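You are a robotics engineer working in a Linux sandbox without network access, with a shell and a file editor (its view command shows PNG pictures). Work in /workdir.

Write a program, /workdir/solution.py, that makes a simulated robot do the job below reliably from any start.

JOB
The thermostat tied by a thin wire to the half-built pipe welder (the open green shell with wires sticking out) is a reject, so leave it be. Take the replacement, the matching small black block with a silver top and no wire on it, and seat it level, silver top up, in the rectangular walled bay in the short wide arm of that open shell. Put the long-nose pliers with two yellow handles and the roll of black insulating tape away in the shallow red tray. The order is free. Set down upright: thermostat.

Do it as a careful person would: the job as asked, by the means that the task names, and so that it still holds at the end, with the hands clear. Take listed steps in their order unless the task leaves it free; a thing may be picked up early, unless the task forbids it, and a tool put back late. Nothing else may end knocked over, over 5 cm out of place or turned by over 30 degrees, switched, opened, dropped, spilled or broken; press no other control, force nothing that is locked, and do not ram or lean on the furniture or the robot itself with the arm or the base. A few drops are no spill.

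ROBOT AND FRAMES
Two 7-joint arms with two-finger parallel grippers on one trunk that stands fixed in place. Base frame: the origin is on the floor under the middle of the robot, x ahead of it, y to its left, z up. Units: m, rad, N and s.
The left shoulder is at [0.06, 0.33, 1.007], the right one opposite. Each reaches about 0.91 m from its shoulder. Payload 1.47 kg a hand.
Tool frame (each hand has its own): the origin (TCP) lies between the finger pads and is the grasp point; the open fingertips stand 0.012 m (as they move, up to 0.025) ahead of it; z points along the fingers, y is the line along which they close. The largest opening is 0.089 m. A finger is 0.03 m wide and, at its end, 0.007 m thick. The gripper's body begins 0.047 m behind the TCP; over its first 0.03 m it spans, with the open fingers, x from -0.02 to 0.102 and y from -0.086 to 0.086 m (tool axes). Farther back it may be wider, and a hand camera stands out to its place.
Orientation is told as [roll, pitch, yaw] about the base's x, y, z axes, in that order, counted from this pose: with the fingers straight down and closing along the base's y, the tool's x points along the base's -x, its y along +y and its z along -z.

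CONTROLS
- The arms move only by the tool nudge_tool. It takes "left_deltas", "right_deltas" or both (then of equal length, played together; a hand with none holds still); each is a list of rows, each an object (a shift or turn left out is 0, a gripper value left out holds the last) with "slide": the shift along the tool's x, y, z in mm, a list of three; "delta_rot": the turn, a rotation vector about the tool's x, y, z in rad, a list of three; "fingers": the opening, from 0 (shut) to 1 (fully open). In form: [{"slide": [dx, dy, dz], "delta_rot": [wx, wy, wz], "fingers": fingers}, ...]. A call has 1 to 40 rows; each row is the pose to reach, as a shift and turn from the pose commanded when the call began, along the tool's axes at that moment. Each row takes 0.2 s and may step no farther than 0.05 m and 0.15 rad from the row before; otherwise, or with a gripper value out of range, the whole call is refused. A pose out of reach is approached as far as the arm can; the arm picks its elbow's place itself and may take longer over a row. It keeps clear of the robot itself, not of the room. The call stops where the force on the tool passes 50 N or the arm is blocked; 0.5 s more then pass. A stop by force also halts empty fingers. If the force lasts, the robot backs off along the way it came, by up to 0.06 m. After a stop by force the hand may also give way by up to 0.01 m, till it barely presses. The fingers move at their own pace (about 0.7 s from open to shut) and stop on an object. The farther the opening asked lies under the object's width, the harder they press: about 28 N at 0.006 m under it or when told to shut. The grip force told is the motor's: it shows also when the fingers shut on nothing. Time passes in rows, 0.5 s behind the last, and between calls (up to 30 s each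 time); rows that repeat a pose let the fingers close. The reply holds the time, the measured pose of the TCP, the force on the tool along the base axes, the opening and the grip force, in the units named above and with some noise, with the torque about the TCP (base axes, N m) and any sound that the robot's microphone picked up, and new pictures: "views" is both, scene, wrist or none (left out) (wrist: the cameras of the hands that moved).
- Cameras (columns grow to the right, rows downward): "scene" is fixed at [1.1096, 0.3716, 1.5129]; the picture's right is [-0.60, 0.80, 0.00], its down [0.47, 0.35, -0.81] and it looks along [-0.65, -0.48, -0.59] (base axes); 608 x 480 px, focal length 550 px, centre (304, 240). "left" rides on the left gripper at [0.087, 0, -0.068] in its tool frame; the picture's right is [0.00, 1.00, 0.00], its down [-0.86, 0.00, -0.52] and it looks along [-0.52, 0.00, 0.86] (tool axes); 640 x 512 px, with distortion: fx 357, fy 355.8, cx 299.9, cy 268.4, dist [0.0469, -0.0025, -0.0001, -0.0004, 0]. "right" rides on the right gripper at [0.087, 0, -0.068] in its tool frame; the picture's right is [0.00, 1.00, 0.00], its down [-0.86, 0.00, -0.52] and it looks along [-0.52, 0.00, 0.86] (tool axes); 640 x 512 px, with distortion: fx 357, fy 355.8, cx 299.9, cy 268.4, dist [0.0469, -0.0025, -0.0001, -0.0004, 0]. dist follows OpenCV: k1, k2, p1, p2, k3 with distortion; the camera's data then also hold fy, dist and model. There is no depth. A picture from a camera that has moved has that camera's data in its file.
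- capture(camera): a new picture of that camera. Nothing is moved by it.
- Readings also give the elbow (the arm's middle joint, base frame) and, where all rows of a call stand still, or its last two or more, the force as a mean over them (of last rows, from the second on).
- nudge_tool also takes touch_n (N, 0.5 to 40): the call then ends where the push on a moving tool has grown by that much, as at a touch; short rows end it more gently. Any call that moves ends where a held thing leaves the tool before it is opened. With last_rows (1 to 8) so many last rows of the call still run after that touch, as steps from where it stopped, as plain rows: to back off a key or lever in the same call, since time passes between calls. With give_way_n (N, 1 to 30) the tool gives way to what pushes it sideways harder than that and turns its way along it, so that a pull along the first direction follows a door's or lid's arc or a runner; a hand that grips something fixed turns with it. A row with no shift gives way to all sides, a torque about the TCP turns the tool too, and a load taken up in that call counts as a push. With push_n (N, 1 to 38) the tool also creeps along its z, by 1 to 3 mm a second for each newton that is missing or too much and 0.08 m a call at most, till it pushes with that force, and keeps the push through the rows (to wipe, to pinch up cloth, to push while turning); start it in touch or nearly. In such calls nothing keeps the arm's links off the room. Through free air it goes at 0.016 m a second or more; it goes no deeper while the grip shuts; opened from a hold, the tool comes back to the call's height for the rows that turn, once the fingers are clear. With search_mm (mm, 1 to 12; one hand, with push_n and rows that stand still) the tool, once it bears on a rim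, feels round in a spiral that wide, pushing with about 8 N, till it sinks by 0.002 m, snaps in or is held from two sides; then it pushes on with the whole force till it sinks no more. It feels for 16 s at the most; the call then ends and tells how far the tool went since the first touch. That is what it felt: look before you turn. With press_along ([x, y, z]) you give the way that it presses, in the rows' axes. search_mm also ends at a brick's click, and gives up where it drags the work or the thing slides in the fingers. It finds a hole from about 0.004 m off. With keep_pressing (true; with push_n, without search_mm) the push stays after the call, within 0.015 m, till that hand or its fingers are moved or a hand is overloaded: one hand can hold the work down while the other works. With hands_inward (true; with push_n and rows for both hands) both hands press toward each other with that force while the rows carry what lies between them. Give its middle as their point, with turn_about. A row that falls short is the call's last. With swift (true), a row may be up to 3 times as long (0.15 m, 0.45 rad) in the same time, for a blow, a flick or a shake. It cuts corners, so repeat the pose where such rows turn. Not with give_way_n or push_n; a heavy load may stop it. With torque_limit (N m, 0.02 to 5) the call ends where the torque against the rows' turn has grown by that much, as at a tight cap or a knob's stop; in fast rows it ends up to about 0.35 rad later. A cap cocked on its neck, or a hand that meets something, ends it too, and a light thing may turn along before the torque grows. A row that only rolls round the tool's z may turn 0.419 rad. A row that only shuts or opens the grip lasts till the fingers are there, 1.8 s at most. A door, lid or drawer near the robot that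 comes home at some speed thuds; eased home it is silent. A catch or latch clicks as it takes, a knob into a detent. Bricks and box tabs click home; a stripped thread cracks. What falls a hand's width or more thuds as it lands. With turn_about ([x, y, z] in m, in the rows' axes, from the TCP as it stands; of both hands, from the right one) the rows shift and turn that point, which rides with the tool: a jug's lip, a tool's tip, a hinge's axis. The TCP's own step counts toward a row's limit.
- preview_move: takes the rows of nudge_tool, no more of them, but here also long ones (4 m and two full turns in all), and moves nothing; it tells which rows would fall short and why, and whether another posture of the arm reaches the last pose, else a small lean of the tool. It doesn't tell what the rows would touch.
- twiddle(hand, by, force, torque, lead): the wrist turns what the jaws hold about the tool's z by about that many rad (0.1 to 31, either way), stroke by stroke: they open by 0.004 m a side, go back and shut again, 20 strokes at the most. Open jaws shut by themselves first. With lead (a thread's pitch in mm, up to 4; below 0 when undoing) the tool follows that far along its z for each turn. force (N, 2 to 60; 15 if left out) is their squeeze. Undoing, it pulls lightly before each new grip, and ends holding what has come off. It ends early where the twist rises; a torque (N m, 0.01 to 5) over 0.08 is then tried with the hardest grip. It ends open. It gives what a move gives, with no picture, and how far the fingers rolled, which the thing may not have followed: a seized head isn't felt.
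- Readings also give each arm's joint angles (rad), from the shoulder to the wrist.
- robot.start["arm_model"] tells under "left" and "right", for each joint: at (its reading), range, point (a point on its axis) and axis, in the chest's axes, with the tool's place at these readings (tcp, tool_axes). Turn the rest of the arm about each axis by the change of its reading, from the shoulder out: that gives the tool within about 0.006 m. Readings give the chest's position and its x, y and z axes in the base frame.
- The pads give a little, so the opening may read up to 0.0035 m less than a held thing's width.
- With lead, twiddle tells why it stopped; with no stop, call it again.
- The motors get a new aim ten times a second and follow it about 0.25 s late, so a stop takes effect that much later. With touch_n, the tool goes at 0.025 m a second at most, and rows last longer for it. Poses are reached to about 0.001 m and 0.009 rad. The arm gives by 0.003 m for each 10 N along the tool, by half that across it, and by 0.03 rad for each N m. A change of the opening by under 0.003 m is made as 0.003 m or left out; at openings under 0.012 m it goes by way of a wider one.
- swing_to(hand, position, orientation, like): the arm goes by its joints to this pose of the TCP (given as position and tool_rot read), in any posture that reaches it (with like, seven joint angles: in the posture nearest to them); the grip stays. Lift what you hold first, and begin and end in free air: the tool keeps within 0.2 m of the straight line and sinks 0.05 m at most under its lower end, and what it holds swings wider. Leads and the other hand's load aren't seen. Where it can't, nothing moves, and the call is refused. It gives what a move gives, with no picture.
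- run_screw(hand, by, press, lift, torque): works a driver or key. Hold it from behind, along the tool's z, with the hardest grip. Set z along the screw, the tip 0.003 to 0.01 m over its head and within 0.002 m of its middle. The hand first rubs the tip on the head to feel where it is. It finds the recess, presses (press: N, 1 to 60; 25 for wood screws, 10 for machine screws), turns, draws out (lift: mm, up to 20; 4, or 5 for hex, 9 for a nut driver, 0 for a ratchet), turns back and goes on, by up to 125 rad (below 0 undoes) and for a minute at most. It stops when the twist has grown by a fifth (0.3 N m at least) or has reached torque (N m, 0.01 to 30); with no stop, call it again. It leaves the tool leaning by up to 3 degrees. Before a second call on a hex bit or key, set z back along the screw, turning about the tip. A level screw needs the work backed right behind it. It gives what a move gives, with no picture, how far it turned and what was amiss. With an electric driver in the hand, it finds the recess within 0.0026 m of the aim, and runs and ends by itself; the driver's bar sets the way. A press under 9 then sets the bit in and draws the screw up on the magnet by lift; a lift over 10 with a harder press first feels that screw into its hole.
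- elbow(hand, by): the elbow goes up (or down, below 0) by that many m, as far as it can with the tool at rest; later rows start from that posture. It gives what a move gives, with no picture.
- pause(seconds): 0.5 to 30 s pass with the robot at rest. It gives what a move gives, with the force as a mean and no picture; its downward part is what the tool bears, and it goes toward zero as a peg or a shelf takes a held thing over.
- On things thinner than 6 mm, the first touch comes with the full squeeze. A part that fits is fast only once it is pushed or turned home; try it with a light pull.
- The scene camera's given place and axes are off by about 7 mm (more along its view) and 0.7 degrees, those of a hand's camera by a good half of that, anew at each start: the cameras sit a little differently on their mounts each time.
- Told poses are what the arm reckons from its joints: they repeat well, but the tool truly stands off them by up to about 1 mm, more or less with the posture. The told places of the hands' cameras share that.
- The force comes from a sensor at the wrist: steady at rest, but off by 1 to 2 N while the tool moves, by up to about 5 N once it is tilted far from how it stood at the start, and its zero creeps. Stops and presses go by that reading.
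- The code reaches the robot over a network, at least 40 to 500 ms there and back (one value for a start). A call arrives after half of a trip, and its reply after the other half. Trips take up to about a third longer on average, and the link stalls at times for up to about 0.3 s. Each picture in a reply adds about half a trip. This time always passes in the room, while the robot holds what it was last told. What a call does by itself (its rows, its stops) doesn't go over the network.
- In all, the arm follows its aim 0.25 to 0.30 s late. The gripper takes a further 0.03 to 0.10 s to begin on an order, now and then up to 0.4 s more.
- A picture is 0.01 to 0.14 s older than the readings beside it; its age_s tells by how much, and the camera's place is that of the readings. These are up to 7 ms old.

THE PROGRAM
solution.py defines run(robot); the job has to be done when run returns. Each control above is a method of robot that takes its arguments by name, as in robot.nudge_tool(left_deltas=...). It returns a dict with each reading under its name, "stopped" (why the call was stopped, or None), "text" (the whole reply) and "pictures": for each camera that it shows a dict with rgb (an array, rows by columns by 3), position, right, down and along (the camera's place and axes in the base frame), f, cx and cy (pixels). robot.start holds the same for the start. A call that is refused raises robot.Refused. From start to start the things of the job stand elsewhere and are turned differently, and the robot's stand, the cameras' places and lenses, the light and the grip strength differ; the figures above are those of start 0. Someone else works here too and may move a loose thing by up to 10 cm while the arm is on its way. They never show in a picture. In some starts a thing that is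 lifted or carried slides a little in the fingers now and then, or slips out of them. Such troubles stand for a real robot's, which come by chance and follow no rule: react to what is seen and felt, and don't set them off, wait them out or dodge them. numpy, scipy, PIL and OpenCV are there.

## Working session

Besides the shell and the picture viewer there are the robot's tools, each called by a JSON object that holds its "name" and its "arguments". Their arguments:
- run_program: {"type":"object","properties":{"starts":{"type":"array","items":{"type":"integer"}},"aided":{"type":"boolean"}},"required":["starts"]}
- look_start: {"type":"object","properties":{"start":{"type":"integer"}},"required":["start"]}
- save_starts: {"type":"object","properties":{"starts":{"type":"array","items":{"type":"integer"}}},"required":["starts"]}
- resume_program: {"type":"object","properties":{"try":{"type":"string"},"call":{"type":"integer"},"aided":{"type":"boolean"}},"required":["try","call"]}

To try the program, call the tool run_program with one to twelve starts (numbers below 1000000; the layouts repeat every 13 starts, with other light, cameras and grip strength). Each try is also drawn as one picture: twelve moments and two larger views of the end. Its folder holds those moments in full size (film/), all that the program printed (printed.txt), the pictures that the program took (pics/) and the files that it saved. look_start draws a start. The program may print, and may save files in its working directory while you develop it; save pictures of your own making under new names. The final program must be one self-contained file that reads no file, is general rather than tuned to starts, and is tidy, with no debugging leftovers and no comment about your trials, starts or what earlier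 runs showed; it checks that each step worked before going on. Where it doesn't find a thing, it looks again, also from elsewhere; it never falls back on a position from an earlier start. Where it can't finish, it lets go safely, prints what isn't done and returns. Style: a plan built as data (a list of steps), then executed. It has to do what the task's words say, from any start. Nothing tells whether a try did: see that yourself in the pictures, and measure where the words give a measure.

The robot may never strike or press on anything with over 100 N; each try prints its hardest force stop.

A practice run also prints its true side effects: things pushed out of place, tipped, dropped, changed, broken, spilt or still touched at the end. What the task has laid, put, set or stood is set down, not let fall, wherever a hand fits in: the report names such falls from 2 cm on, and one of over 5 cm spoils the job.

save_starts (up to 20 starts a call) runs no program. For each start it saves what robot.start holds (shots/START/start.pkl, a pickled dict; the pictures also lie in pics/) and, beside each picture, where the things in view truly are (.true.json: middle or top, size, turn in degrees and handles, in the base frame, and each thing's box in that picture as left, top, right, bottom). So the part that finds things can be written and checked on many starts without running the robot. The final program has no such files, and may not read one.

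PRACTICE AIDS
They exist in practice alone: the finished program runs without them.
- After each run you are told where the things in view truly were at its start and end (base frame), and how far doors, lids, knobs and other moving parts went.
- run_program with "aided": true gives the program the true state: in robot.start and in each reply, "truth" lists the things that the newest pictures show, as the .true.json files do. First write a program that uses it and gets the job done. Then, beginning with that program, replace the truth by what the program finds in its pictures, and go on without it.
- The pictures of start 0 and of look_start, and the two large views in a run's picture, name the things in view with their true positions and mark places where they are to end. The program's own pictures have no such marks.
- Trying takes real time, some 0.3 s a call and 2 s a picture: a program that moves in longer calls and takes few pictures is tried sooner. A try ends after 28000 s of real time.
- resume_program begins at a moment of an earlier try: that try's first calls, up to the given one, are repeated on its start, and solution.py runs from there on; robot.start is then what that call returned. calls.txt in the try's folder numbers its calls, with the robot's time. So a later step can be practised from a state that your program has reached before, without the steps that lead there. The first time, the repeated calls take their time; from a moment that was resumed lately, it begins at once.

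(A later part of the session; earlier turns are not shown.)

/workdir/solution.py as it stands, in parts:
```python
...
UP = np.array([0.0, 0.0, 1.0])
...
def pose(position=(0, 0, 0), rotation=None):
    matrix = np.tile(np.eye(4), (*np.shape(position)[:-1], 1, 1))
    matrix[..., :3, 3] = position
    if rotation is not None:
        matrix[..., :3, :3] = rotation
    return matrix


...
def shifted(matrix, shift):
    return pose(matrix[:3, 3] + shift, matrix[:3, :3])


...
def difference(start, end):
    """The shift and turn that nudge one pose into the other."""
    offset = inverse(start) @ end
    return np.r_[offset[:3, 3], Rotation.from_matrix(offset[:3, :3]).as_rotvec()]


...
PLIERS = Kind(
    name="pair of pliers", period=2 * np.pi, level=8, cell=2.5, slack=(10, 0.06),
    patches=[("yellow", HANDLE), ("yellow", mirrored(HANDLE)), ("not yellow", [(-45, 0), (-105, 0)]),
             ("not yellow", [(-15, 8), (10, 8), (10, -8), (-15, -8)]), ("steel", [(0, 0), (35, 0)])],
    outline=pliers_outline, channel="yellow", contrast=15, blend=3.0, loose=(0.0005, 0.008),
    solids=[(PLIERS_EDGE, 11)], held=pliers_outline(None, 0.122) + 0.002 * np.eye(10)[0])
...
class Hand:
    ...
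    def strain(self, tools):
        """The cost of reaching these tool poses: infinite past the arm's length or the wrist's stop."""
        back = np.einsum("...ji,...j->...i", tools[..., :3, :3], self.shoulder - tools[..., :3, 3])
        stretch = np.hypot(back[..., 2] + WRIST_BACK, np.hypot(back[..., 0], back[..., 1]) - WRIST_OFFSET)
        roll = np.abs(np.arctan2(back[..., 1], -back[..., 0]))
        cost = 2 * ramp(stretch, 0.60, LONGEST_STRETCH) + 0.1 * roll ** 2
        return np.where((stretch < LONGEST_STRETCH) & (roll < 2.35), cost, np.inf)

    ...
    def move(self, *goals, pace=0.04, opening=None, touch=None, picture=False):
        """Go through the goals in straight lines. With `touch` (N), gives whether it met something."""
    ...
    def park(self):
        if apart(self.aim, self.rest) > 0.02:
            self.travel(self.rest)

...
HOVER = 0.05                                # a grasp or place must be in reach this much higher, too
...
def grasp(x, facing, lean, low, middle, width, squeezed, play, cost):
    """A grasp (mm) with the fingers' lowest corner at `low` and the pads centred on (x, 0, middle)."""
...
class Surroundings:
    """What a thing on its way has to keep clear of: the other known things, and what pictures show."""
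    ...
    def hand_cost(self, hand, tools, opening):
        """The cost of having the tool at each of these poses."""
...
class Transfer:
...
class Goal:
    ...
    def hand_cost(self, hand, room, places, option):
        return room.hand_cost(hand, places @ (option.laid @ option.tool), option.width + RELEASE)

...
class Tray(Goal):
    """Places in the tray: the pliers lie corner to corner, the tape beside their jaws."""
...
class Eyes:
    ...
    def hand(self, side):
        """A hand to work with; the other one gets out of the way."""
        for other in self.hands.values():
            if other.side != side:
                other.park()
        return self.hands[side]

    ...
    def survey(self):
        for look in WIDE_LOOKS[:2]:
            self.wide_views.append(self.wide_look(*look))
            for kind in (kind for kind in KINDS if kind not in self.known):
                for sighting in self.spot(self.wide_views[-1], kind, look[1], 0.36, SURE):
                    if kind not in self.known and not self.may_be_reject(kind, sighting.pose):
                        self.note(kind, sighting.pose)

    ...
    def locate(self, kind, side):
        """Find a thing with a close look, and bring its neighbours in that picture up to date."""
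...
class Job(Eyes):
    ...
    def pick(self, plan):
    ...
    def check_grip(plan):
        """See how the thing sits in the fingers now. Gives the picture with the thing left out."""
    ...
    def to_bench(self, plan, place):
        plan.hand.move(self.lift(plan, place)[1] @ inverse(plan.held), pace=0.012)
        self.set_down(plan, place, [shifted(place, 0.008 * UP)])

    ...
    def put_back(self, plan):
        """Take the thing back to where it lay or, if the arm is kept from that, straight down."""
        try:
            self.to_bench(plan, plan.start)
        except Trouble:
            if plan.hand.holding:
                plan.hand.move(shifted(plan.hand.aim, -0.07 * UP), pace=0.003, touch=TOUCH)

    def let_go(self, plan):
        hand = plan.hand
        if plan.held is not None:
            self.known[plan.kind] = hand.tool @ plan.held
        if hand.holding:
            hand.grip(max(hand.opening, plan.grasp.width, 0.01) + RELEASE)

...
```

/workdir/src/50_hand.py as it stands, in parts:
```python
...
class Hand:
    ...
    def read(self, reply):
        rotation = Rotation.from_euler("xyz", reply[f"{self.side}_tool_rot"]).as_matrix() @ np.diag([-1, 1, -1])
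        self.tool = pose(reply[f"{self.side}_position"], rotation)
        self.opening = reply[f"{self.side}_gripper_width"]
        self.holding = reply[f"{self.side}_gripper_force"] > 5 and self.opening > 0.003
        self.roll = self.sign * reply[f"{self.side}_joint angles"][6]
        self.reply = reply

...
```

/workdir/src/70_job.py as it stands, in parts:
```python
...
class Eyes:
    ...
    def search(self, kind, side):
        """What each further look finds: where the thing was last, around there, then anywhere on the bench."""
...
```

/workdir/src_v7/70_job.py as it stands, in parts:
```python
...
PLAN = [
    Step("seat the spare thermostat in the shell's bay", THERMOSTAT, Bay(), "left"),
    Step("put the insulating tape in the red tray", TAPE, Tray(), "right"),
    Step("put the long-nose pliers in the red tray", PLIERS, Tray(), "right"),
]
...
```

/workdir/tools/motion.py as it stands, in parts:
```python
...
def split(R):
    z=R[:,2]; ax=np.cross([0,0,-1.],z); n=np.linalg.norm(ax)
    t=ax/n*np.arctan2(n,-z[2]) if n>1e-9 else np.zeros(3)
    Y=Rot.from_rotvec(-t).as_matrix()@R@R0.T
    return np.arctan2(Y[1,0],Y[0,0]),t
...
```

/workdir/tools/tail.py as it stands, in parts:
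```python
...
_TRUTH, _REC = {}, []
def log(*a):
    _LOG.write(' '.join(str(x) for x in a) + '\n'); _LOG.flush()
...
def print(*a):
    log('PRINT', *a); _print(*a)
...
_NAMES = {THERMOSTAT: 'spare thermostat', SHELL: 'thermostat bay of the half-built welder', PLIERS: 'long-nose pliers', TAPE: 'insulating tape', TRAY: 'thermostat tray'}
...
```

View /workdir/view/a.png

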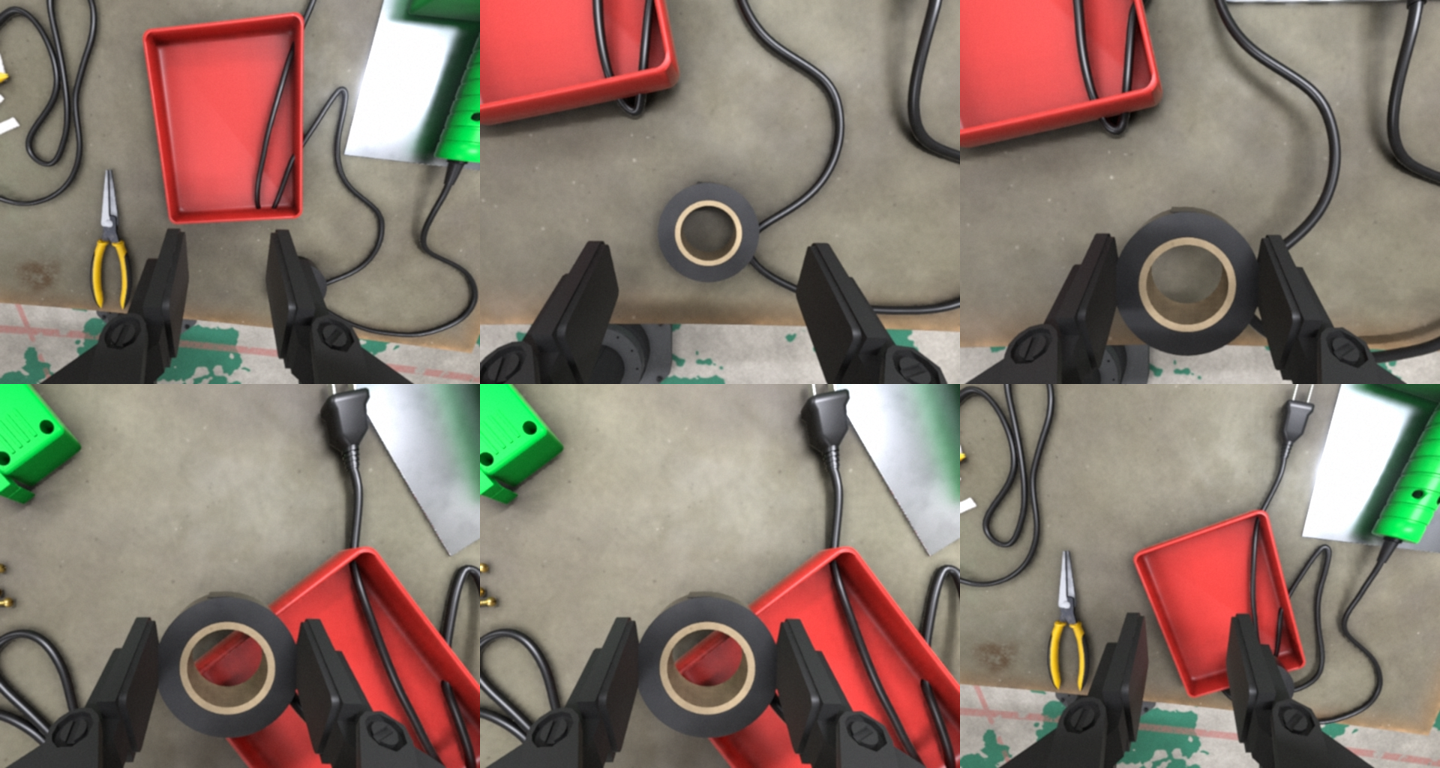

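```bash
cd /workdir && cat > tools/pl.py <<'EOF'
import glob,re,sys
rows=[]
for f in sorted(glob.glob('runs/0[2-9]*/log.txt')):
    t=open(f).read()
    for p in re.split(r'(?m)^(?=PLAN )',t):
        m=re.match(r'PLAN pair of pliers \w+ Tray cost \S+ pads \[\s*(\S+)\s.*?open (\d+) lean (\S+)>(\S+) tilt (\S+)>(\S+) start \[(.*?)\]',p)
        if not m: continue
        body=p.split('LOCATED')[0]
        if 'pair of pliers is no' in body or 'met something' in body: continue
        calls=re.findall(r'(?m)^  #\d+ \S+ nudge \w n=(\d+) \[(.*?)\] w (\S+) (\S+) F \[(.*?)\] q \[(.*?)\](.*)$',body)
        g=[i for i,c in enumerate(calls) if c[0]=='1' and float(c[3])>15]
        if not g: continue
        i=g[0]; w=calls[i][2]; z=calls[i][1].split(',')[2]; fz=calls[i][4].split(',')[2]
        lost=[(j-i,c[0],re.search(r'row (\d+)',c[6])[1]) for j,c in enumerate(calls) if 'left the tool' in c[6]]
        held=re.findall(r'held pair of pliers support (\S+) moved \[(.*?)\]',body)
        hs=' '.join(f"{s}:{float(v.split()[2]):.0f}/{float(v.split()[4]):.0f}" for s,v in held)
        n=int(re.search(r'start(\d+)',f)[1])
        rows.append((float(m[1]),abs(float(m[3])),f[5:8],n,n%13,'yaw',m[7].split()[-1],'w',w,calls[i][3],'fz',fz,'LOST %s'%lost if lost else 'noclose' if 'did not close' in body else '',hs))
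for r in sorted(rows):
    if r[2]>=sys.argv[1]: print(*r)
EOF
python tools/pl.py 020; grep -n "PLIERS_SIDE\b" -A3 src/30_things.py | head -20
```

```text
-82.0 0.0 027 216 8 yaw 19.4 w 0.0301 26.7 fz  3.4 LOST [(1, '7', '7')] 
-82.0 0.0 027 216 8 yaw 30.3 w 0.0301 24.7 fz  3.2 LOST [(2, '7', '6')] 0.69:-0/19
-62.0 0.0 041 1315 2 yaw -1.2 w 0.032 27.4 fz  3.3  0.57:-1/1 0.48:-4/-14
-62.0 0.0 042 403 0 yaw 17.9 w 0.0323 27.7 fz  3.3  0.70:-2/-16 0.71:0/-5
-62.0 0.0 042 405 2 yaw -1.4 w 0.0324 28.1 fz  3.1  0.63:-1/14 0.63:0/-13
-62.0 0.0 045 1692 2 yaw -1.3 w 0.0324 26.6 fz  3.6  0.69:-1/30 0.70:-0/-2
-62.0 0.0 046 1692 2 yaw -1.1 w 0.0324 25.2 fz  3.4 LOST [(1, '7', '7')] 
-62.0 0.0 046 1692 2 yaw 4.6 w 0.0324 27.6 fz  3.6  0.69:-1/20 0.72:-2/-14
-62.0 0.0 056 1809 2 yaw -1. w 0.0325 27.7 fz  0.0  0.62:0/3
-62.0 0.0 056 1809 2 yaw 0.2 w 0.0325 28.3 fz  3.1  0.65:0/-12
-62.0 0.0 056 1809 2 yaw 0.9 w 0.0325 28.3 fz  3.2  0.69:-0/-7
-62.0 0.0 056 1809 2 yaw 1.1 w 0.0319 27.6 fz  0.0 LOST [(1, '7', '7')] 
-62.0 0.0 056 1809 2 yaw 1.2 w 0.0325 27.1 fz  3.1 LOST [(1, '7', '6')] 
-62.0 0.0 056 1809 2 yaw 1.8 w 0.0325 27.1 fz  -0.1  0.66:-0/-9
-62.0 0.0 056 1809 2 yaw 2.5 w 0.0325 27.6 fz  3.1  0.67:0/-2
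-62.0 0.0 063 580 8 yaw 2. w 0.032 24.7 fz  0.5  0.68:-1/22 0.69:-0/12
-62.0 4.0 027 216 8 yaw 45.2 w 0.032 27.1 fz  5.9  0.67:-2/-16 0.67:-0/2
-62.0 4.0 034 305 6 yaw 2.2 w 0.0324 28.3 fz  2.6  0.71:-1/9 0.65:0/-28
-62.0 5.0 033 1556 9 yaw 16.8 w 0.0319 25.3 fz  2.9 LOST [(2, '12', '3')] 0.71:-0/8
-62.0 7.0 027 211 3 yaw 0.6 w 0.0319 27.4 fz  3.7 LOST [(2, '9', '6')] 0.72:-1/25
-62.0 7.0 027 211 3 yaw 2. w 0.0319 27.5 fz  2.6 LOST [(1, '7', '7')] 
-62.0 7.0 027 216 8 yaw 4.3 w 0.032 27.0 fz  3.7 LOST [(2, '11', '5')] 0.69:-2/40
-62.0 7.0 030 1309 9 yaw 2.3 w 0.0319 27.5 fz  3.3  0.74:-2/43 0.76:0/-14
-62.0 7.0 030 1387 9 yaw 2.2 w 0.0319 27.6 fz  4.9 LOST [(5, '6', '6')] 0.72:-1/37 0.74:0/-18 0.10:-5/34
-62.0 7.0 030 1400 9 yaw 2. w 0.032 27.5 fz  3.9  0.73:-1/40 0.74:0/-15
-62.0 7.0 033 1517 9 yaw 2.1 w 0.032 28.3 fz  2.7  0.72:-1/5 0.75:-0/8
-62.0 7.0 033 1543 9 yaw 2. w 0.0321 26.9 fz  3.7  0.71:-1/32 0.70:0/-18
-62.0 7.0 033 1556 9 yaw 17. w 0.0319 24.6 fz  3.6 LOST [(1, '7', '7')] 
-62.0 7.0 033 1556 9 yaw 2.1 w 0.0319 24.6 fz  4.8 LOST [(2, '13', '3')] 0.71:-1/27
-62.0 7.0 033 1582 9 yaw 2. w 0.032 27.4 fz  3.6  0.71:-1/22 0.74:-0/-7
-62.0 7.0 041 1328 2 yaw -1.3 w 0.032 24.1 fz  4.7  0.72:-2/40 0.71:-0/4
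-62.0 7.0 041 1341 2 yaw -1.3 w 0.0318 28.0 fz  4.4  0.66:-1/18 0.70:0/-18
-62.0 7.0 046 1692 2 yaw -1.4 w 0.0292 26.9 fz  7.6 LOST [(1, '7', '4')] 
-62.0 7.0 046 1692 2 yaw 3.6 w 0.032 27.9 fz  3.2 LOST [(1, '7', '4')] 
-62.0 7.0 046 1692 2 yaw 4.2 w 0.0295 22.4 fz  7.6 LOST [(1, '7', '4')] 
-62.0 7.0 048 507 0 yaw 26.2 w 0.032 27.4 fz  4.3  0.73:-1/2 0.73:-0/5
-62.0 7.0 063 554 8 yaw 14.4 w 0.0269 23.4 fz  14.2 noclose 
-62.0 7.0 063 593 8 yaw 2.2 w 0.0319 27.6 fz  0.0  0.72:-1/31 0.75:-0/10
-62.0 14.0 027 209 1 yaw 1.8 w 0.0312 26.5 fz  4.0  0.70:-1/15 0.74:-1/13
-62.0 14.0 030 1322 9 yaw 14.2 w 0.0308 28.1 fz  4.8  0.74:-2/24 0.76:-0/3
-62.0 14.0 030 1322 9 yaw 2.1 w 0.0308 27.8 fz  3.6 LOST [(1, '8', '4')] 
-62.0 14.0 030 1348 9 yaw 2. w 0.0308 27.8 fz  3.2  0.75:-2/27 0.79:-0/7
-62.0 14.0 030 1374 9 yaw 1.9 w 0.0307 28.1 fz  4.6  0.72:-3/33 0.75:-0/7
-62.0 14.0 033 1361 9 yaw 2.1 w 0.0307 28.2 fz  3.6  0.75:-2/40 0.77:-0/9
-62.0 14.0 033 1413 9 yaw 2.1 w 0.0309 27.3 fz  3.1  0.75:-1/45 0.78:-0/14
-62.0 14.0 033 1530 9 yaw 2.1 w 0.0308 27.4 fz  4.4  0.74:-2/55
-62.0 14.0 033 1530 9 yaw 2.8 w 0.0308 27.7 fz  4.6  0.71:-1/30 0.77:-0/6
-62.0 14.0 033 1569 9 yaw 2. w 0.0313 27.9 fz  3.3  0.73:-2/32 0.75:0/-9
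-62.0 14.0 033 1595 9 yaw 1.5 w 0.0308 27.7 fz  4.0  0.75:-1/36 0.78:-0/10
-62.0 14.0 033 1608 9 yaw 2.1 w 0.0308 27.9 fz  1.9  0.75:-2/43 0.78:-0/6
-62.0 14.0 034 301 2 yaw -1.2 w 0.031 27.8 fz  2.7  0.75:-1/31 0.79:-0/12
-62.0 14.0 034 308 9 yaw 17. w 0.0312 27.8 fz  4.1 LOST [(2, '10', '5')] 0.73:-1/20
-62.0 14.0 034 308 9 yaw 2. w 0.0312 26.6 fz  4.6 LOST [(2, '13', '3')] 0.72:-1/24
-62.0 14.0 034 308 9 yaw 23.9 w 0.0312 27.2 fz  3.4  0.76:-2/28 0.78:-0/3
-62.0 14.0 041 1354 2 yaw -1.3 w 0.0312 27.6 fz  4.2 LOST [(2, '12', '6')] 0.73:-2/31
-62.0 14.0 041 1354 2 yaw 22.2 w 0.0307 26.9 fz  4.6 LOST [(2, '9', '9')] 0.74:-2/28
-62.0 14.0 041 1367 2 yaw 1.4 w 0.0313 28.1 fz  3.9  0.74:-1/27 0.78:-0/4
-62.0 14.0 041 1393 2 yaw -1.3 w 0.0307 28.0 fz  3.2  0.73:-2/30 0.77:-0/0
-62.0 14.0 042 409 6 yaw 2.1 w 0.0307 27.7 fz  4.9  0.72:-1/23 0.73:-2/25
-62.0 14.0 042 412 9 yaw 2. w 0.0308 27.5 fz  2.8  0.72:-1/28 0.74:-0/19
-62.0 14.0 045 1699 9 yaw 45.8 w 0.0308 26.9 fz  3.9  0.73:-1/25 0.76:-0/12
-62.0 14.0 045 1699 9 yaw 47.3 w 0.0308 28.5 fz  2.8 LOST [(1, '8', '5')] 
-62.0 14.0 046 1697 7 yaw -97.8 w 0.0316 27.5 fz  3.0  0.79:0/-9 0.82:-1/-15
-62.0 14.0 056 1818 11 yaw 3.9 w 0.0307 27.2 fz  3.8 LOST [(1, '7', '4')] 
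-62.0 14.0 056 1818 11 yaw 3.9 w 0.0307 27.6 fz  0.8  0.72:-2/24
-62.0 19.0 046 1702 12 yaw 50.3 w 0.046 27.2 fz  4.0 noclose 
-62.0 19.0 046 1702 12 yaw 50.4 w 0.046 27.2 fz  3.3 noclose 
-62.0 21.0 027 212 4 yaw 2. w 0.0309 27.8 fz  3.5  0.75:-2/43 0.80:-0/20
-62.0 21.0 027 215 7 yaw -95. w 0.0312 27.9 fz  2.8  0.80:-0/-14 0.82:-1/-25
-62.0 21.0 027 217 9 yaw 2. w 0.0309 27.9 fz  3.5  0.75:-2/38 0.79:-0/20
-62.0 21.0 034 309 10 yaw -5.5 w 0.0308 27.6 fz  4.0  0.76:-2/34 0.78:-0/18
-62.0 21.0 034 310 11 yaw 4. w 0.0307 27.7 fz  2.5  0.73:-2/42 0.78:-0/17
-62.0 21.0 042 410 7 yaw -95. w 0.0313 27.8 fz  3.2  0.79:-1/-22 0.81:-1/-22
-62.0 21.0 045 1699 9 yaw 48.4 w 0.0308 27.7 fz  4.4 LOST [(1, '8', '6')] 
-62.0 21.0 056 1817 10 yaw -4.2 w 0.0307 27.9 fz  2.9  0.74:-3/66
-62.0 21.0 056 1817 10 yaw -4.8 w 0.0307 27.9 fz  3.4  0.75:-2/38
-62.0 21.0 056 1817 10 yaw -5. w 0.0307 27.7 fz  3.0  0.75:-3/42
-62.0 21.0 056 1817 10 yaw -5.3 w 0.0307 27.3 fz  0.0  0.72:-2/18
-62.0 21.0 056 1817 10 yaw -5.3 w 0.0307 27.6 fz  3.2  0.76:-2/45
-62.0 21.0 056 1817 10 yaw -5.4 w 0.0307 27.3 fz  0.1  0.73:-2/28
-62.0 21.0 056 1817 10 yaw -5.7 w 0.0307 28.1 fz  0.1  0.73:-2/18
-62.0 21.0 056 1817 10 yaw -5.9 w 0.0307 27.5 fz  0.2  0.74:-2/30
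-62.0 21.0 056 1818 11 yaw 3.7 w 0.0307 27.1 fz  3.6  0.75:-2/43
-62.0 21.0 056 1818 11 yaw 3.8 w 0.0304 27.8 fz  0.7  0.75:-3/42
-62.0 21.0 060 527 7 yaw -93.3 w 0.0312 27.5 fz  0.6 LOST [(-1, '8', '8')] 0.69:2/-8 0.61:-0/-0
-62.0 27.0 042 402 12 yaw 7.8 w 0.0307 27.9 fz  2.7  0.75:-1/31 0.78:-1/16
-62.0 27.0 045 1702 12 yaw -15.4 w 0.0308 27.7 fz  2.6  0.77:-1/30 0.78:-0/20
-62.0 27.0 045 1702 12 yaw -33.4 w 0.0308 27.6 fz  3.0 LOST [(2, '14', '8')] 0.75:-2/33
-62.0 27.0 045 1702 12 yaw 4.4 w 0.0091 28.5 fz  2.4 noclose 
-62.0 28.0 046 1702 12 yaw 4.2 w 0.0091 27.7 fz  2.2 noclose 
-62.0 30.0 027 211 3 yaw -2.2 w 0.0316 27.6 fz  -1.1  0.72:-2/14 0.74:-0/2
-62.0 39.0 039 323 11 yaw 3.9 w 0.0304 27.3 fz  2.5  0.67:1/-16 0.77:-2/7
-62.0 39.0 039 337 12 yaw 4.4 w 0.0092 27.5 fz  3.7 noclose 
-62.0 40.0 039 337 12 yaw 16.1 w 0.0308 27.4 fz  3.6  0.76:-0/-17 0.77:-1/0
-55.0 0.0 027 208 0 yaw 17.6 w 0.0323 27.2 fz  3.7  0.66:-1/-5 0.70:-0/-3
-55.0 0.0 027 213 5 yaw 2.1 w 0.0325 28.0 fz  3.6  0.72:-1/33 0.74:-0/-4
-55.0 0.0 041 1380 2 yaw 1. w 0.0324 27.8 fz  3.2 LOST [(1, '7', '7')] 
-55.0 0.0 041 1380 2 yaw 10. w 0.0324 27.1 fz  4.0  0.73:-1/43 0.73:-0/3
-55.0 0.0 048 507 0 yaw 17.6 w 0.0324 27.1 fz  3.7 LOST [(2, '14', '9')] 0.70:-1/-4
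-55.0 0.0 056 1807 0 yaw 17.6 w 0.0323 27.1 fz  0.3  0.68:-1/9
-55.0 0.0 056 1807 0 yaw 21.5 w 0.0323 27.2 fz  3.8  0.65:-0/12
-55.0 0.0 056 1807 0 yaw 26.3 w 0.0323 27.8 fz  0.0  0.71:0/22
-55.0 0.0 056 1807 0 yaw 30. w 0.0323 27.8 fz  4.2  0.63:0/2
-55.0 0.0 056 1807 0 yaw 33.4 w 0.0323 27.6 fz  0.1  0.65:0/5
-55.0 0.0 056 1807 0 yaw 37.3 w 0.0323 27.4 fz  3.9  0.62:-0/-3
-55.0 0.0 056 1807 0 yaw 40.3 w 0.0323 27.9 fz  0.2  0.64:-0/-6
-55.0 0.0 056 1807 0 yaw 43.7 w 0.0323 27.6 fz  3.2  0.61:-0/-10
-55.0 0.0 056 1809 2 yaw 0.8 w 0.0325 27.0 fz  0.2  0.62:0/-8
-55.0 7.0 030 1335 9 yaw 2.1 w 0.0323 27.9 fz  3.2  0.70:-2/28 0.73:0/-11
-55.0 7.0 045 1712 9 yaw 2. w 0.0325 27.7 fz  4.3  0.74:-1/24 0.74:0/-19
-55.0 7.0 046 1725 9 yaw 2.1 w 0.0324 28.1 fz  2.7  0.72:-1/27 0.74:-0/8
-55.0 7.0 063 567 8 yaw 2.2 w 0.0325 28.2 fz  1.0 LOST [(-1, '8', '8')] 0.67:-0/-1 0.71:-1/30
-55.0 14.0 027 216 8 yaw -3.7 w 0.0317 26.9 fz  3.7 LOST [(1, '7', '4')] 
-55.0 14.0 027 216 8 yaw 2. w 0.0317 27.9 fz  3.0 LOST [(1, '7', '4')] 
-55.0 14.0 027 216 8 yaw 25.7 w 0.0317 27.0 fz  4.0 LOST [(1, '6', '3')] 
-55.0 14.0 045 1699 9 yaw 2. w 0.0316 27.4 fz  3.1 LOST [(2, '13', '11')] 0.74:-2/38
-55.0 14.0 063 554 8 yaw 12.7 w 0.0317 27.7 fz  0.1 LOST [(2, '10', '10')] 0.73:-1/30
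-55.0 14.0 063 554 8 yaw 2.2 w 0.0317 28.0 fz  -0.2 LOST [(1, '7', '6')] 
-55.0 14.0 063 554 8 yaw 4.4 w 0.0317 27.5 fz  -0.2 LOST [(1, '7', '3')] 
-55.0 14.0 063 554 8 yaw 6.7 w 0.0317 27.2 fz  2.1 LOST [(1, '7', '3')] 
-55.0 14.0 063 554 8 yaw 8.8 w 0.0317 27.4 fz  0.0 LOST [(1, '7', '3')] 
-55.0 21.0 039 324 12 yaw -1.2 w 0.032 25.6 fz  3.1  0.76:-3/31 0.76:-0/4
-55.0 21.0 039 324 12 yaw 4.2 w 0.0092 28.7 fz  2.8 noclose 
-55.0 39.0 039 314 2 yaw -0. w 0.0228 26.2 fz  2.9 noclose 
-55.0 39.0 039 314 2 yaw 4.3 w 0.0312 28.2 fz  4.3  0.75:-1/-2 0.77:-1/8
-55.0 39.0 039 317 5 yaw 2.1 w 0.0313 27.1 fz  2.5  0.77:-1/3 0.79:-0/13
-55.0 39.0 039 322 10 yaw -5.6 w 0.0313 26.8 fz  2.6  0.76:-1/3 0.80:-1/13
-47.0 39.0 056 1819 12 yaw -0.3 w 0.0324 28.3 fz  0.2  0.77:-2/11
-47.0 39.0 056 1819 12 yaw -1.3 w 0.0324 27.6 fz  -0.3  0.76:-3/-4
-47.0 39.0 056 1819 12 yaw -1.4 w 0.0324 27.7 fz  2.6  0.76:-2/12
-47.0 39.0 056 1819 12 yaw -2.1 w 0.032 27.9 fz  2.6  0.69:-3/18
-47.0 39.0 056 1819 12 yaw -2.6 w 0.0324 26.6 fz  0.1  0.76:-3/10
-47.0 39.0 056 1819 12 yaw 0.5 w 0.0324 25.0 fz  0.0  0.77:-2/-2
-47.0 39.0 056 1819 12 yaw 0.8 w 0.0324 27.4 fz  3.2  0.77:-3/12
-47.0 39.0 056 1819 12 yaw 4.3 w 0.032 28.3 fz  0.9 LOST [(-1, '8', '7')] 0.48:2/12
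68:PLIERS_SIDE = [(-108, 13), (-100, 18), (-90, 21.5), (-70, 23.5), (-50, 20.5), (-30, 14), (-22, 14), (-20, 9.5),
69-               (-3, 8.7), (20, 6), (60, 1.5)]
70:PLIERS_EDGE = PLIERS_SIDE + mirrored(PLIERS_SIDE)[::-1]
71-
72-
73-def pliers_outline(_, squeeze=0.0):
```

```bash
cd /workdir && ls tools | tr '\n' ' '; echo; cat tools/x_high.py; tail -45 runs/056_start1817/solution.py | head -60 | cut -c1-200 | grep -v '^_wrap'
```

```text
a1.py a2.py a3.py a4.py a5.py a6.py a7.py bay.py bays.py brief.py calib.py cam.py cur.py d2.py d3.py d4.py d5.py dev.py drops.py e2.py ends.py exp1.py exp10.py exp11.py exp12.py exp13.py exp2.py exp3.py exp4.py exp5.py exp6.py exp7.py exp8.py exp9.py far.py final_v10.py final_v7.py final_v8.py final_v9.py fing.py grips.py h1.py h2.py h3.py k1.py l8.py lay.pkl lay.py lg.sh lifts.pkl meas0.py mont.py motion.py mv.py p1.py p2.py p3.py p4.py p5.py p6.py pl.py planall.py q1.py q2.py q3.py q4.py q5.py q6.py rec.sh sh.py slips.py strip.py sub.py summ.py t1.py t2.py t3.py t4.py t5.py t6.py t7.py t8.py tail.py tr.py tr1.py trays.py v1.py v2.py v3.py v4.py v5.py v6.py w1.py w2.py wire.py x.py x_high.py y.py 

def run(robot):
    hand = Hand(robot, "right")
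    print(hand.tool[:3, 3], hand.opening)
    for k in range(6):
        hand.move(shifted(hand.aim, (0.045 if k == 0 else 0.025) * UP), pace=0.008, picture=True)
        robot.capture(camera="scene")
        print(hand.tool[2, 3], hand.reply["right_wrist_force"])
Job.set_down = staticmethod(Job.set_down)
_run = run
def run(robot):
    try: _run(_Robot(robot))
    except Exception:
        log(_tb.format_exc()); raise
    finally: _pk.dump(_REC, open('rec.pkl', 'wb'))

_narrow = Hand.narrow
def _old(self, opening):
    self.move(self.aim @ pose((0, 0, fingertip(self.opening) - fingertip(0.047))))
def _run(robot):
    job = Job(robot); job.survey(); hand = job.hands['right']; goal = Tray()
    job.locate(TRAY, 'right')
    for i in range(8):
        Hand.narrow = _old if i % 2 else _narrow
        job.handled.clear()
        job.locate(PLIERS, 'right')
        plan = job.choose(PLIERS, goal, hand)
        if not isinstance(plan, Transfer): break
        note = ['OLD' if i % 2 else 'NEW', f'x {plan.grasp.pads[0]*1e3:.0f} lean {np.degrees(tilt(plan.start @ plan.grasp.tool @ pose(rotation=FINGERS_DOWN))):.0f}']
        try:
            job.pick(plan)
            note += [f"w {hand.opening*1e3:.1f} Fz {hand.reply['right_wrist_force'][2]} z {hand.tool[2,3]*1e3:.1f}", 'thud' if 'thud' in hand.reply['text'] else 'quiet']
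            before = plan.held
            job.lift(plan, goal.way_in(plan.place, job.known)[0])
            job.check_grip(plan)
            t = _TRUTH.get(_NAMES[PLIERS])
            note += [f"lifted w {hand.opening*1e3:.1f} slid {-difference(before, plan.held)[2]*1e3:.1f} tilt {t.get('tilt')} hang {1e3*(hand.tool[2,3]-t['centre'][2]):.0f}"]
            job.to_bench(plan, plan.start)
        except Trouble as e:
            note += ['TROUBLE', str(e)[:70]]
            if plan.held is not None and hand.holding: job.put_back(plan)
        job.let_go(plan)
        log('AB', *note)
    hand.park()
```

```bash
cd /workdir && cat > tools/x_grasps.py <<'EOF'

def _run(robot):
    job = Job(robot); job.survey(); hand = job.hands['right']
    combos = [(x, facing, lean) for x in (-47, -55, -62, -72, -82) for facing in (0, np.pi)
              for lean in (-0.12, 0, 0.12, 0.24, 0.36, 0.48, 0.68) if (x + 62) * lean * np.cos(facing) >= 0]
    rng = np.random.default_rng(int(abs(robot.start['pictures']['scene']['position'][0]) * 1e6))
    job.locate(PLIERS, 'right'); home = job.known[PLIERS]; n = 0
    for i in list(rng.permutation(len(combos))) * 2:
        x, facing, lean = combos[i]
        option = grasp(x, facing, lean, 0, 4.5, 47, 32, 7, 0)
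        if not np.isfinite(hand.strain(pose(HOVER * UP) @ home @ option.tool)): continue
        n += 1
        if n > 26: break
        note = [f'x {x} f {facing:.0f} lean {np.degrees(lean):.0f}']
        try:
            job.handled.clear()
            job.locate(PLIERS, 'right')
        except Trouble: break
        where = job.known[PLIERS]
        room = Surroundings(job.known, PLIERS, PLIERS, job.wide_views + job.close_views, [])
        if not np.isfinite(room.hand_cost(hand, (where @ option.tool)[None], option.opening)[0]): continue
        plan = Transfer(PLIERS, hand, option, where, home, Tray(), room, 0)
        try:
            job.pick(plan)
            note += [f"w {hand.opening*1e3:.1f} Fz {hand.reply['right_wrist_force'][2]}"]
            before = plan.held
            hand.move(shifted(hand.aim, 0.04 * UP), pace=0.008)
            note += ['up']
            at = hand.aim
            hand.move(shifted(at, (-0.05, 0.05, 0)), at, pace=0.02, picture=True)
            job.check_grip(plan)
            t = _TRUTH.get(_NAMES[PLIERS])
            note += [f"OK w {hand.opening*1e3:.1f} slid {-difference(before, plan.held)[2]*1e3:.1f} tilt {t.get('tilt')}"]
            job.to_bench(plan, home)
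        except Trouble as e:
            note += ['TROUBLE', str(e)[:70]]
            if plan.held is not None and hand.holding: job.put_back(plan)
        job.let_go(plan)
        log('AB', *note)
    hand.park()
EOF
cat src/*.py tools/tail.py tools/x_grasps.py > solution.py && python -m py_compile solution.py
```

```text
(no output)
```

{"name": "run_program", "arguments": {"starts": [1820,1823,1825,1828,1833,1841], "aided": true}}

```text
start 1820: the program ran to its end; ended at 730 s after 379 calls; force stops 0; side effects: none; picture: runs/064_start1820/film.png
truly, at the start (base frame, m): spare thermostat middle [0.547, -0.009, 0.815], turned 158.0 degrees; thermostat bay of the half-built welder top [0.532, 0.179, 0.802], turned -73.0 degrees; long-nose pliers middle [0.569, -0.096, 0.805], turned -162.0 degrees; thermostat tray middle [0.74, -0.25, 0.822], turned -75.0 degrees; insulating tape middle [0.558, -0.48, 0.809], turned -174.0 degrees; cord brown core middle [0.561, 0.157, 0.822]; short red lamp lead middle [0.564, 0.197, 0.826]; black lamp link middle [0.555, 0.181, 0.813]; short lead sleeve middle [0.569, 0.205, 0.829], turned -23.0 degrees; half-built pipe welder middle [0.539, 0.172, 0.82], turned -73.0 degrees; long red lamp lead middle [0.602, 0.166, 0.825]; cord blue core middle [0.609, 0.148, 0.822]; rubber band middle [0.541, 0.245, 0.822]; splice sleeve middle [0.618, 0.163, 0.826], turned -23.0 degrees; thermostat capillary middle [0.603, 0.213, 0.823]; cord grommet middle [0.616, 0.056, 0.808], turned -76.0 degrees
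truly, at the end (base frame, m): spare thermostat middle [0.547, -0.009, 0.815], turned 158.0 degrees; thermostat bay of the half-built welder top [0.532, 0.179, 0.802], turned -73.0 degrees; long-nose pliers middle [0.568, -0.096, 0.807], turned -158.0 degrees; thermostat tray middle [0.74, -0.25, 0.822], turned -75.0 degrees; insulating tape middle [0.558, -0.48, 0.809], turned -174.0 degrees; rubber band middle [0.536, 0.471, 0.814]; bubble wrap middle [0.544, 0.447, 0.813], its own corners [[0.548, 0.401, 0.819], [0.512, 0.469, 0.822], [0.505, 0.464, 0.808], [0.542, 0.401, 0.808]], 39% lying open; wrapped heating plate middle [0.545, 0.454, 0.811], turned 118.0 degrees; steel stand foot middle [0.572, 0.373, 0.809], turned -63.0 degrees; taped sheet of dot stickers middle [0.487, 0.36, 0.768], its own corners [[0.477, 0.38, 0.748], [0.477, 0.34, 0.748], [0.498, 0.34, 0.788], [0.498, 0.38, 0.788]], 53% lying open; flat heat sink middle [0.6, 0.485, 0.808], turned 45.0 degrees; bubble wrap middle [0.538, 0.272, 0.82], its own corners [[0.542, 0.319, 0.817], [0.562, 0.245, 0.827], [0.58, 0.233, 0.826], [0.55, 0.315, 0.809]], 44% lying open; flat heat sink middle [0.618, 0.408, 0.808], turned 36.0 degrees; bare heating plate middle [0.565, 0.6, 0.809], turned -4.0 degrees; smoothing paddle middle [0.616, 0.424, 0.82], turned 44.0 degrees; wide sleeve middle [0.593, 0.344, 0.801], turned -33.0 degrees
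truly, parts that move: long-nose pliers moving arm turns from 0 (shut) to -14 (open) degrees: 0 at the start, -14 to 0 on the way, 0 at the end

start 1823: the program ran to its end; ended at 473 s after 215 calls; force stops 0; side effects: none; picture: runs/064_start1823/film.png
truly, at the start (base frame, m): spare thermostat middle [0.609, -0.002, 0.815], turned 71.0 degrees; thermostat bay of the half-built welder top [0.582, 0.229, 0.802], turned -73.0 degrees; long-nose pliers middle [0.642, -0.078, 0.805], turned -178.0 degrees; thermostat tray middle [0.768, -0.172, 0.817], turned -91.0 degrees; insulating tape middle [0.629, -0.291, 0.809], turned 126.0 degrees; long-nose pliers moving arm middle [0.615, -0.1, 0.805], turned to 0.0 degrees (shut 0.0, open -14.0); cord brown core middle [0.611, 0.207, 0.822]; finished welder flex middle [0.705, -0.346, 0.805]; short red lamp lead middle [0.615, 0.247, 0.826]; half-built pipe welder middle [0.589, 0.222, 0.82], turned -73.0 degrees; short lead sleeve middle [0.619, 0.255, 0.829], turned -23.0 degrees; rubber band middle [0.591, 0.295, 0.822]; bubble wrap middle [0.588, 0.322, 0.82], its own corners [[0.592, 0.369, 0.817], [0.612, 0.295, 0.827], [0.63, 0.283, 0.826], [0.6, 0.365, 0.809]], 44% lying open; long red lamp lead middle [0.652, 0.216, 0.825]; cord blue core middle [0.659, 0.197, 0.823]; splice sleeve middle [0.668, 0.213, 0.827], turned -23.0 degrees
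truly, at the end (base frame, m): spare thermostat middle [0.609, -0.002, 0.815], turned 71.0 degrees; thermostat bay of the half-built welder top [0.582, 0.229, 0.802], turned -73.0 degrees; long-nose pliers middle [0.64, -0.077, 0.805], turned -173.0 degrees; thermostat tray middle [0.768, -0.172, 0.817], turned -91.0 degrees; insulating tape middle [0.629, -0.291, 0.809], turned 126.0 degrees; splice sleeve middle [0.668, 0.213, 0.827], turned -23.0 degrees; cord blue core middle [0.659, 0.197, 0.823]; long red lamp lead middle [0.652, 0.216, 0.825]; cord brown core middle [0.611, 0.207, 0.822]; blue wire offcut middle [0.708, 0.188, 0.801], turned -88.0 degrees; thermostat capillary middle [0.653, 0.263, 0.823]; case screw middle [0.724, 0.141, 0.803], turned 75.0 degrees; short lead sleeve middle [0.619, 0.255, 0.829], turned -23.0 degrees; wide sleeve middle [0.699, 0.149, 0.801], turned -14.0 degrees; stiff green lamp lead middle [0.751, 0.173, 0.804], turned -88.0 degrees; short red lamp lead middle [0.615, 0.247, 0.826]
truly, parts that move: long-nose pliers moving arm turns from 0 (shut) to -14 (open) degrees: 0 at the start, -14 to 0 on the way, 0 at the end; finished welder dial turns from 0 (shut) to 240 (open) degrees: 0 at the start, 0 to 0 on the way, 0 at the end

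start 1825: the program ran to its end; ended at 738 s after 397 calls; force stops 0; side effects: none; picture: runs/064_start1825/film.png
truly, at the start (base frame, m): spare thermostat middle [0.547, -0.008, 0.815], turned -51.0 degrees; thermostat bay of the half-built welder top [0.532, 0.229, 0.802], turned -73.0 degrees; long-nose pliers middle [0.592, -0.078, 0.805], turned -178.0 degrees; thermostat tray middle [0.718, -0.172, 0.817], turned -91.0 degrees; insulating tape middle [0.563, -0.238, 0.809], turned -92.0 degrees; long-nose pliers moving arm middle [0.565, -0.1, 0.805], turned to 0.0 degrees (shut 0.0, open -14.0); cord brown core middle [0.561, 0.207, 0.822]; black lamp link middle [0.555, 0.231, 0.813]; short red lamp lead middle [0.565, 0.247, 0.826]; short lead sleeve middle [0.569, 0.255, 0.829], turned -23.0 degrees; half-built pipe welder middle [0.539, 0.222, 0.82], turned -73.0 degrees; cord blue core middle [0.609, 0.197, 0.823]; long red lamp lead middle [0.602, 0.216, 0.825]; cord grommet middle [0.616, 0.106, 0.808], turned -76.0 degrees; finished welder flex middle [0.655, -0.346, 0.805]; rubber band middle [0.541, 0.295, 0.822]
truly, at the end (base frame, m): spare thermostat middle [0.547, -0.008, 0.815], turned -51.0 degrees; thermostat bay of the half-built welder top [0.532, 0.229, 0.802], turned -73.0 degrees; long-nose pliers middle [0.59, -0.078, 0.805], turned -177.0 degrees; thermostat tray middle [0.718, -0.172, 0.817], turned -91.0 degrees; insulating tape middle [0.563, -0.238, 0.809], turned -92.0 degrees; rubber band middle [0.536, 0.521, 0.814]; bubble wrap middle [0.544, 0.497, 0.813], its own corners [[0.548, 0.451, 0.819], [0.512, 0.519, 0.822], [0.505, 0.514, 0.808], [0.542, 0.451, 0.808]], 39% lying open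; wrapped heating plate middle [0.545, 0.504, 0.811], turned 118.0 degrees; bubble wrap middle [0.538, 0.322, 0.82], its own corners [[0.542, 0.369, 0.817], [0.562, 0.295, 0.827], [0.58, 0.283, 0.826], [0.55, 0.365, 0.809]], 44% lying open; steel stand foot middle [0.572, 0.423, 0.809], turned -63.0 degrees; taped sheet of dot stickers middle [0.487, 0.41, 0.768], its own corners [[0.477, 0.43, 0.748], [0.477, 0.39, 0.748], [0.498, 0.39, 0.788], [0.498, 0.43, 0.788]], 53% lying open; rubber band middle [0.541, 0.295, 0.822]; wide sleeve middle [0.593, 0.394, 0.801], turned -33.0 degrees; flat heat sink middle [0.6, 0.535, 0.808], turned 45.0 degrees; flat heat sink middle [0.618, 0.458, 0.808], turned 36.0 degrees; half-built pipe welder middle [0.539, 0.222, 0.82], turned -73.0 degrees
truly, parts that move: long-nose pliers moving arm turns from 0 (shut) to -14 (open) degrees: 0 at the start, -14 to 0 on the way, 0 at the end

start 1828: the program ran to its end; ended at 886 s after 397 calls; force stops 0; side effects: none; picture: runs/064_start1828/film.png
truly, at the start (base frame, m): spare thermostat middle [0.578, -0.063, 0.815], turned 166.0 degrees; thermostat bay of the half-built welder top [0.582, 0.179, 0.802], turned -73.0 degrees; long-nose pliers middle [0.642, -0.128, 0.805], turned -178.0 degrees; thermostat tray middle [0.779, -0.251, 0.819], turned -79.0 degrees; insulating tape middle [0.62, -0.349, 0.81], turned 102.0 degrees; cord brown core middle [0.611, 0.157, 0.822]; black lamp link middle [0.605, 0.181, 0.813]; short red lamp lead middle [0.614, 0.197, 0.826]; half-built pipe welder middle [0.589, 0.172, 0.82], turned -73.0 degrees; short lead sleeve middle [0.619, 0.205, 0.829], turned -23.0 degrees; rubber band middle [0.591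, 0.245, 0.822]; long red lamp lead middle [0.652, 0.166, 0.825]; bubble wrap middle [0.588, 0.272, 0.82], its own corners [[0.592, 0.319, 0.817], [0.612, 0.245, 0.827], [0.63, 0.233, 0.826], [0.6, 0.315, 0.809]], 44% lying open; cord blue core middle [0.659, 0.147, 0.823]; splice sleeve middle [0.668, 0.163, 0.827], turned -23.0 degrees; taped sheet of dot stickers middle [0.532, 0.255, 0.754], its own corners [[0.518, 0.29, 0.72], [0.518, 0.22, 0.72], [0.548, 0.22, 0.788], [0.548, 0.29, 0.788]], 46% lying open
truly, at the end (base frame, m): spare thermostat middle [0.578, -0.063, 0.815], turned 166.0 degrees; thermostat bay of the half-built welder top [0.582, 0.179, 0.802], turned -73.0 degrees; long-nose pliers middle [0.643, -0.128, 0.805], turned -179.0 degrees; thermostat tray middle [0.779, -0.251, 0.819], turned -79.0 degrees; insulating tape middle [0.62, -0.349, 0.81], turned 102.0 degrees; rubber band middle [0.586, 0.471, 0.814]; bubble wrap middle [0.594, 0.446, 0.813], its own corners [[0.598, 0.401, 0.819], [0.562, 0.469, 0.822], [0.555, 0.464, 0.808], [0.592, 0.401, 0.808]], 39% lying open; wrapped heating plate middle [0.595, 0.454, 0.811], turned 118.0 degrees; taped sheet of dot stickers middle [0.537, 0.36, 0.768], its own corners [[0.527, 0.38, 0.748], [0.527, 0.34, 0.748], [0.548, 0.34, 0.788], [0.548, 0.38, 0.788]], 53% lying open; steel stand foot middle [0.622, 0.373, 0.809], turned -63.0 degrees; bubble wrap middle [0.588, 0.272, 0.82], its own corners [[0.592, 0.319, 0.817], [0.612, 0.245, 0.827], [0.63, 0.233, 0.826], [0.6, 0.315, 0.809]], 44% lying open; flat heat sink middle [0.65, 0.485, 0.808], turned 45.0 degrees; bare heating plate middle [0.615, 0.6, 0.809], turned -4.0 degrees; rubber band middle [0.591, 0.245, 0.822]; flat heat sink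 middle [0.668, 0.408, 0.808], turned 36.0 degrees; wide sleeve middle [0.643, 0.344, 0.801], turned -33.0 degrees
truly, parts that move: long-nose pliers moving arm turns from 0 (shut) to -14 (open) degrees: 0 at the start, -14 to 0 on the way, 0 at the end

start 1833: the program ran to its end; ended at 717 s after 391 calls; force stops 0; side effects: none; picture: runs/064_start1833/film.png
truly, at the start (base frame, m): spare thermostat middle [0.547, -0.009, 0.815], turned 158.0 degrees; thermostat bay of the half-built welder top [0.532, 0.179, 0.802], turned -73.0 degrees; long-nose pliers middle [0.569, -0.096, 0.805], turned -162.0 degrees; thermostat tray middle [0.74, -0.25, 0.822], turned -75.0 degrees; insulating tape middle [0.558, -0.48, 0.809], turned -174.0 degrees; cord brown core middle [0.561, 0.157, 0.822]; short red lamp lead middle [0.564, 0.197, 0.826]; short lead sleeve middle [0.569, 0.205, 0.829], turned -23.0 degrees; half-built pipe welder middle [0.539, 0.172, 0.82], turned -73.0 degrees; rubber band middle [0.541, 0.245, 0.822]; long red lamp lead middle [0.602, 0.166, 0.825]; bubble wrap middle [0.538, 0.272, 0.82], its own corners [[0.542, 0.319, 0.817], [0.562, 0.245, 0.827], [0.58, 0.233, 0.826], [0.55, 0.315, 0.809]], 44% lying open; cord blue core middle [0.609, 0.148, 0.822]; splice sleeve middle [0.618, 0.163, 0.826], turned -23.0 degrees; thermostat capillary middle [0.603, 0.213, 0.823]; cord grommet middle [0.616, 0.056, 0.808], turned -76.0 degrees
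truly, at the end (base frame, m): spare thermostat middle [0.547, -0.009, 0.815], turned 158.0 degrees; thermostat bay of the half-built welder top [0.532, 0.179, 0.802], turned -73.0 degrees; long-nose pliers middle [0.57, -0.095, 0.807], turned -159.0 degrees; thermostat tray middle [0.74, -0.25, 0.822], turned -75.0 degrees; insulating tape middle [0.558, -0.48, 0.809], turned -174.0 degrees; rubber band middle [0.536, 0.471, 0.814]; bubble wrap middle [0.544, 0.447, 0.813], its own corners [[0.548, 0.401, 0.819], [0.512, 0.469, 0.822], [0.505, 0.464, 0.808], [0.542, 0.401, 0.808]], 39% lying open; wrapped heating plate middle [0.545, 0.454, 0.811], turned 118.0 degrees; steel stand foot middle [0.572, 0.373, 0.809], turned -63.0 degrees; taped sheet of dot stickers middle [0.487, 0.36, 0.768], its own corners [[0.477, 0.38, 0.748], [0.477, 0.34, 0.748], [0.498, 0.34, 0.788], [0.498, 0.38, 0.788]], 53% lying open; flat heat sink middle [0.6, 0.485, 0.808], turned 45.0 degrees; bubble wrap middle [0.538, 0.272, 0.82], its own corners [[0.542, 0.319, 0.817], [0.562, 0.245, 0.827], [0.58, 0.233, 0.826], [0.55, 0.315, 0.809]], 44% lying open; flat heat sink middle [0.618, 0.408, 0.808], turned 36.0 degrees; bare heating plate middle [0.565, 0.6, 0.809], turned -4.0 degrees; smoothing paddle middle [0.616, 0.424, 0.82], turned 44.0 degrees; wide sleeve middle [0.593, 0.344, 0.801], turned -33.0 degrees
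truly, parts that move: long-nose pliers moving arm turns from 0 (shut) to -14 (open) degrees: 0 at the start, -14 to 0 on the way, 0 at the end

start 1841: the program ran to its end; ended at 906 s after 398 calls; force stops 0; side effects: none; picture: runs/064_start1841/film.png
truly, at the start (base frame, m): spare thermostat middle [0.578, -0.063, 0.815], turned 166.0 degrees; thermostat bay of the half-built welder top [0.582, 0.179, 0.802], turned -73.0 degrees; long-nose pliers middle [0.642, -0.128, 0.805], turned -178.0 degrees; thermostat tray middle [0.779, -0.251, 0.819], turned -79.0 degrees; insulating tape middle [0.62, -0.349, 0.81], turned 102.0 degrees; long-nose pliers moving arm middle [0.615, -0.15, 0.805], turned to 0.0 degrees (shut 0.0, open -14.0); cord brown core middle [0.611, 0.157, 0.822]; black lamp link middle [0.605, 0.181, 0.813]; short red lamp lead middle [0.614, 0.197, 0.826]; half-built pipe welder middle [0.589, 0.172, 0.82], turned -73.0 degrees; short lead sleeve middle [0.619, 0.205, 0.829], turned -23.0 degrees; rubber band middle [0.591, 0.245, 0.822]; long red lamp lead middle [0.652, 0.166, 0.825]; cord blue core middle [0.659, 0.147, 0.823]; cord grommet middle [0.666, 0.056, 0.808], turned -76.0 degrees; splice sleeve middle [0.668, 0.163, 0.827], turned -23.0 degrees
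truly, at the end (base frame, m): spare thermostat middle [0.578, -0.063, 0.815], turned 166.0 degrees; thermostat bay of the half-built welder top [0.582, 0.179, 0.802], turned -73.0 degrees; long-nose pliers middle [0.642, -0.128, 0.805], turned -177.0 degrees; thermostat tray middle [0.779, -0.251, 0.819], turned -79.0 degrees; insulating tape middle [0.62, -0.349, 0.81], turned 102.0 degrees; rubber band middle [0.586, 0.471, 0.814]; bubble wrap middle [0.594, 0.446, 0.813], its own corners [[0.598, 0.401, 0.819], [0.562, 0.469, 0.822], [0.555, 0.464, 0.808], [0.592, 0.401, 0.808]], 39% lying open; wrapped heating plate middle [0.595, 0.454, 0.811], turned 118.0 degrees; taped sheet of dot stickers middle [0.537, 0.36, 0.768], its own corners [[0.527, 0.38, 0.748], [0.527, 0.34, 0.748], [0.548, 0.34, 0.788], [0.548, 0.38, 0.788]], 53% lying open; steel stand foot middle [0.622, 0.373, 0.809], turned -63.0 degrees; bubble wrap middle [0.588, 0.272, 0.82], its own corners [[0.592, 0.319, 0.817], [0.612, 0.245, 0.827], [0.63, 0.233, 0.826], [0.6, 0.315, 0.809]], 44% lying open; flat heat sink middle [0.65, 0.485, 0.808], turned 45.0 degrees; bare heating plate middle [0.615, 0.6, 0.809], turned -4.0 degrees; rubber band middle [0.591, 0.245, 0.822]; flat heat sink middle [0.668, 0.408, 0.808], turned 36.0 degrees; wide sleeve middle [0.643, 0.344, 0.801], turned -33.0 degrees
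truly, parts that move: long-nose pliers moving arm turns from 0 (shut) to -14 (open) degrees: 0 at the start, -14 to 0 on the way, 0 at the end
```

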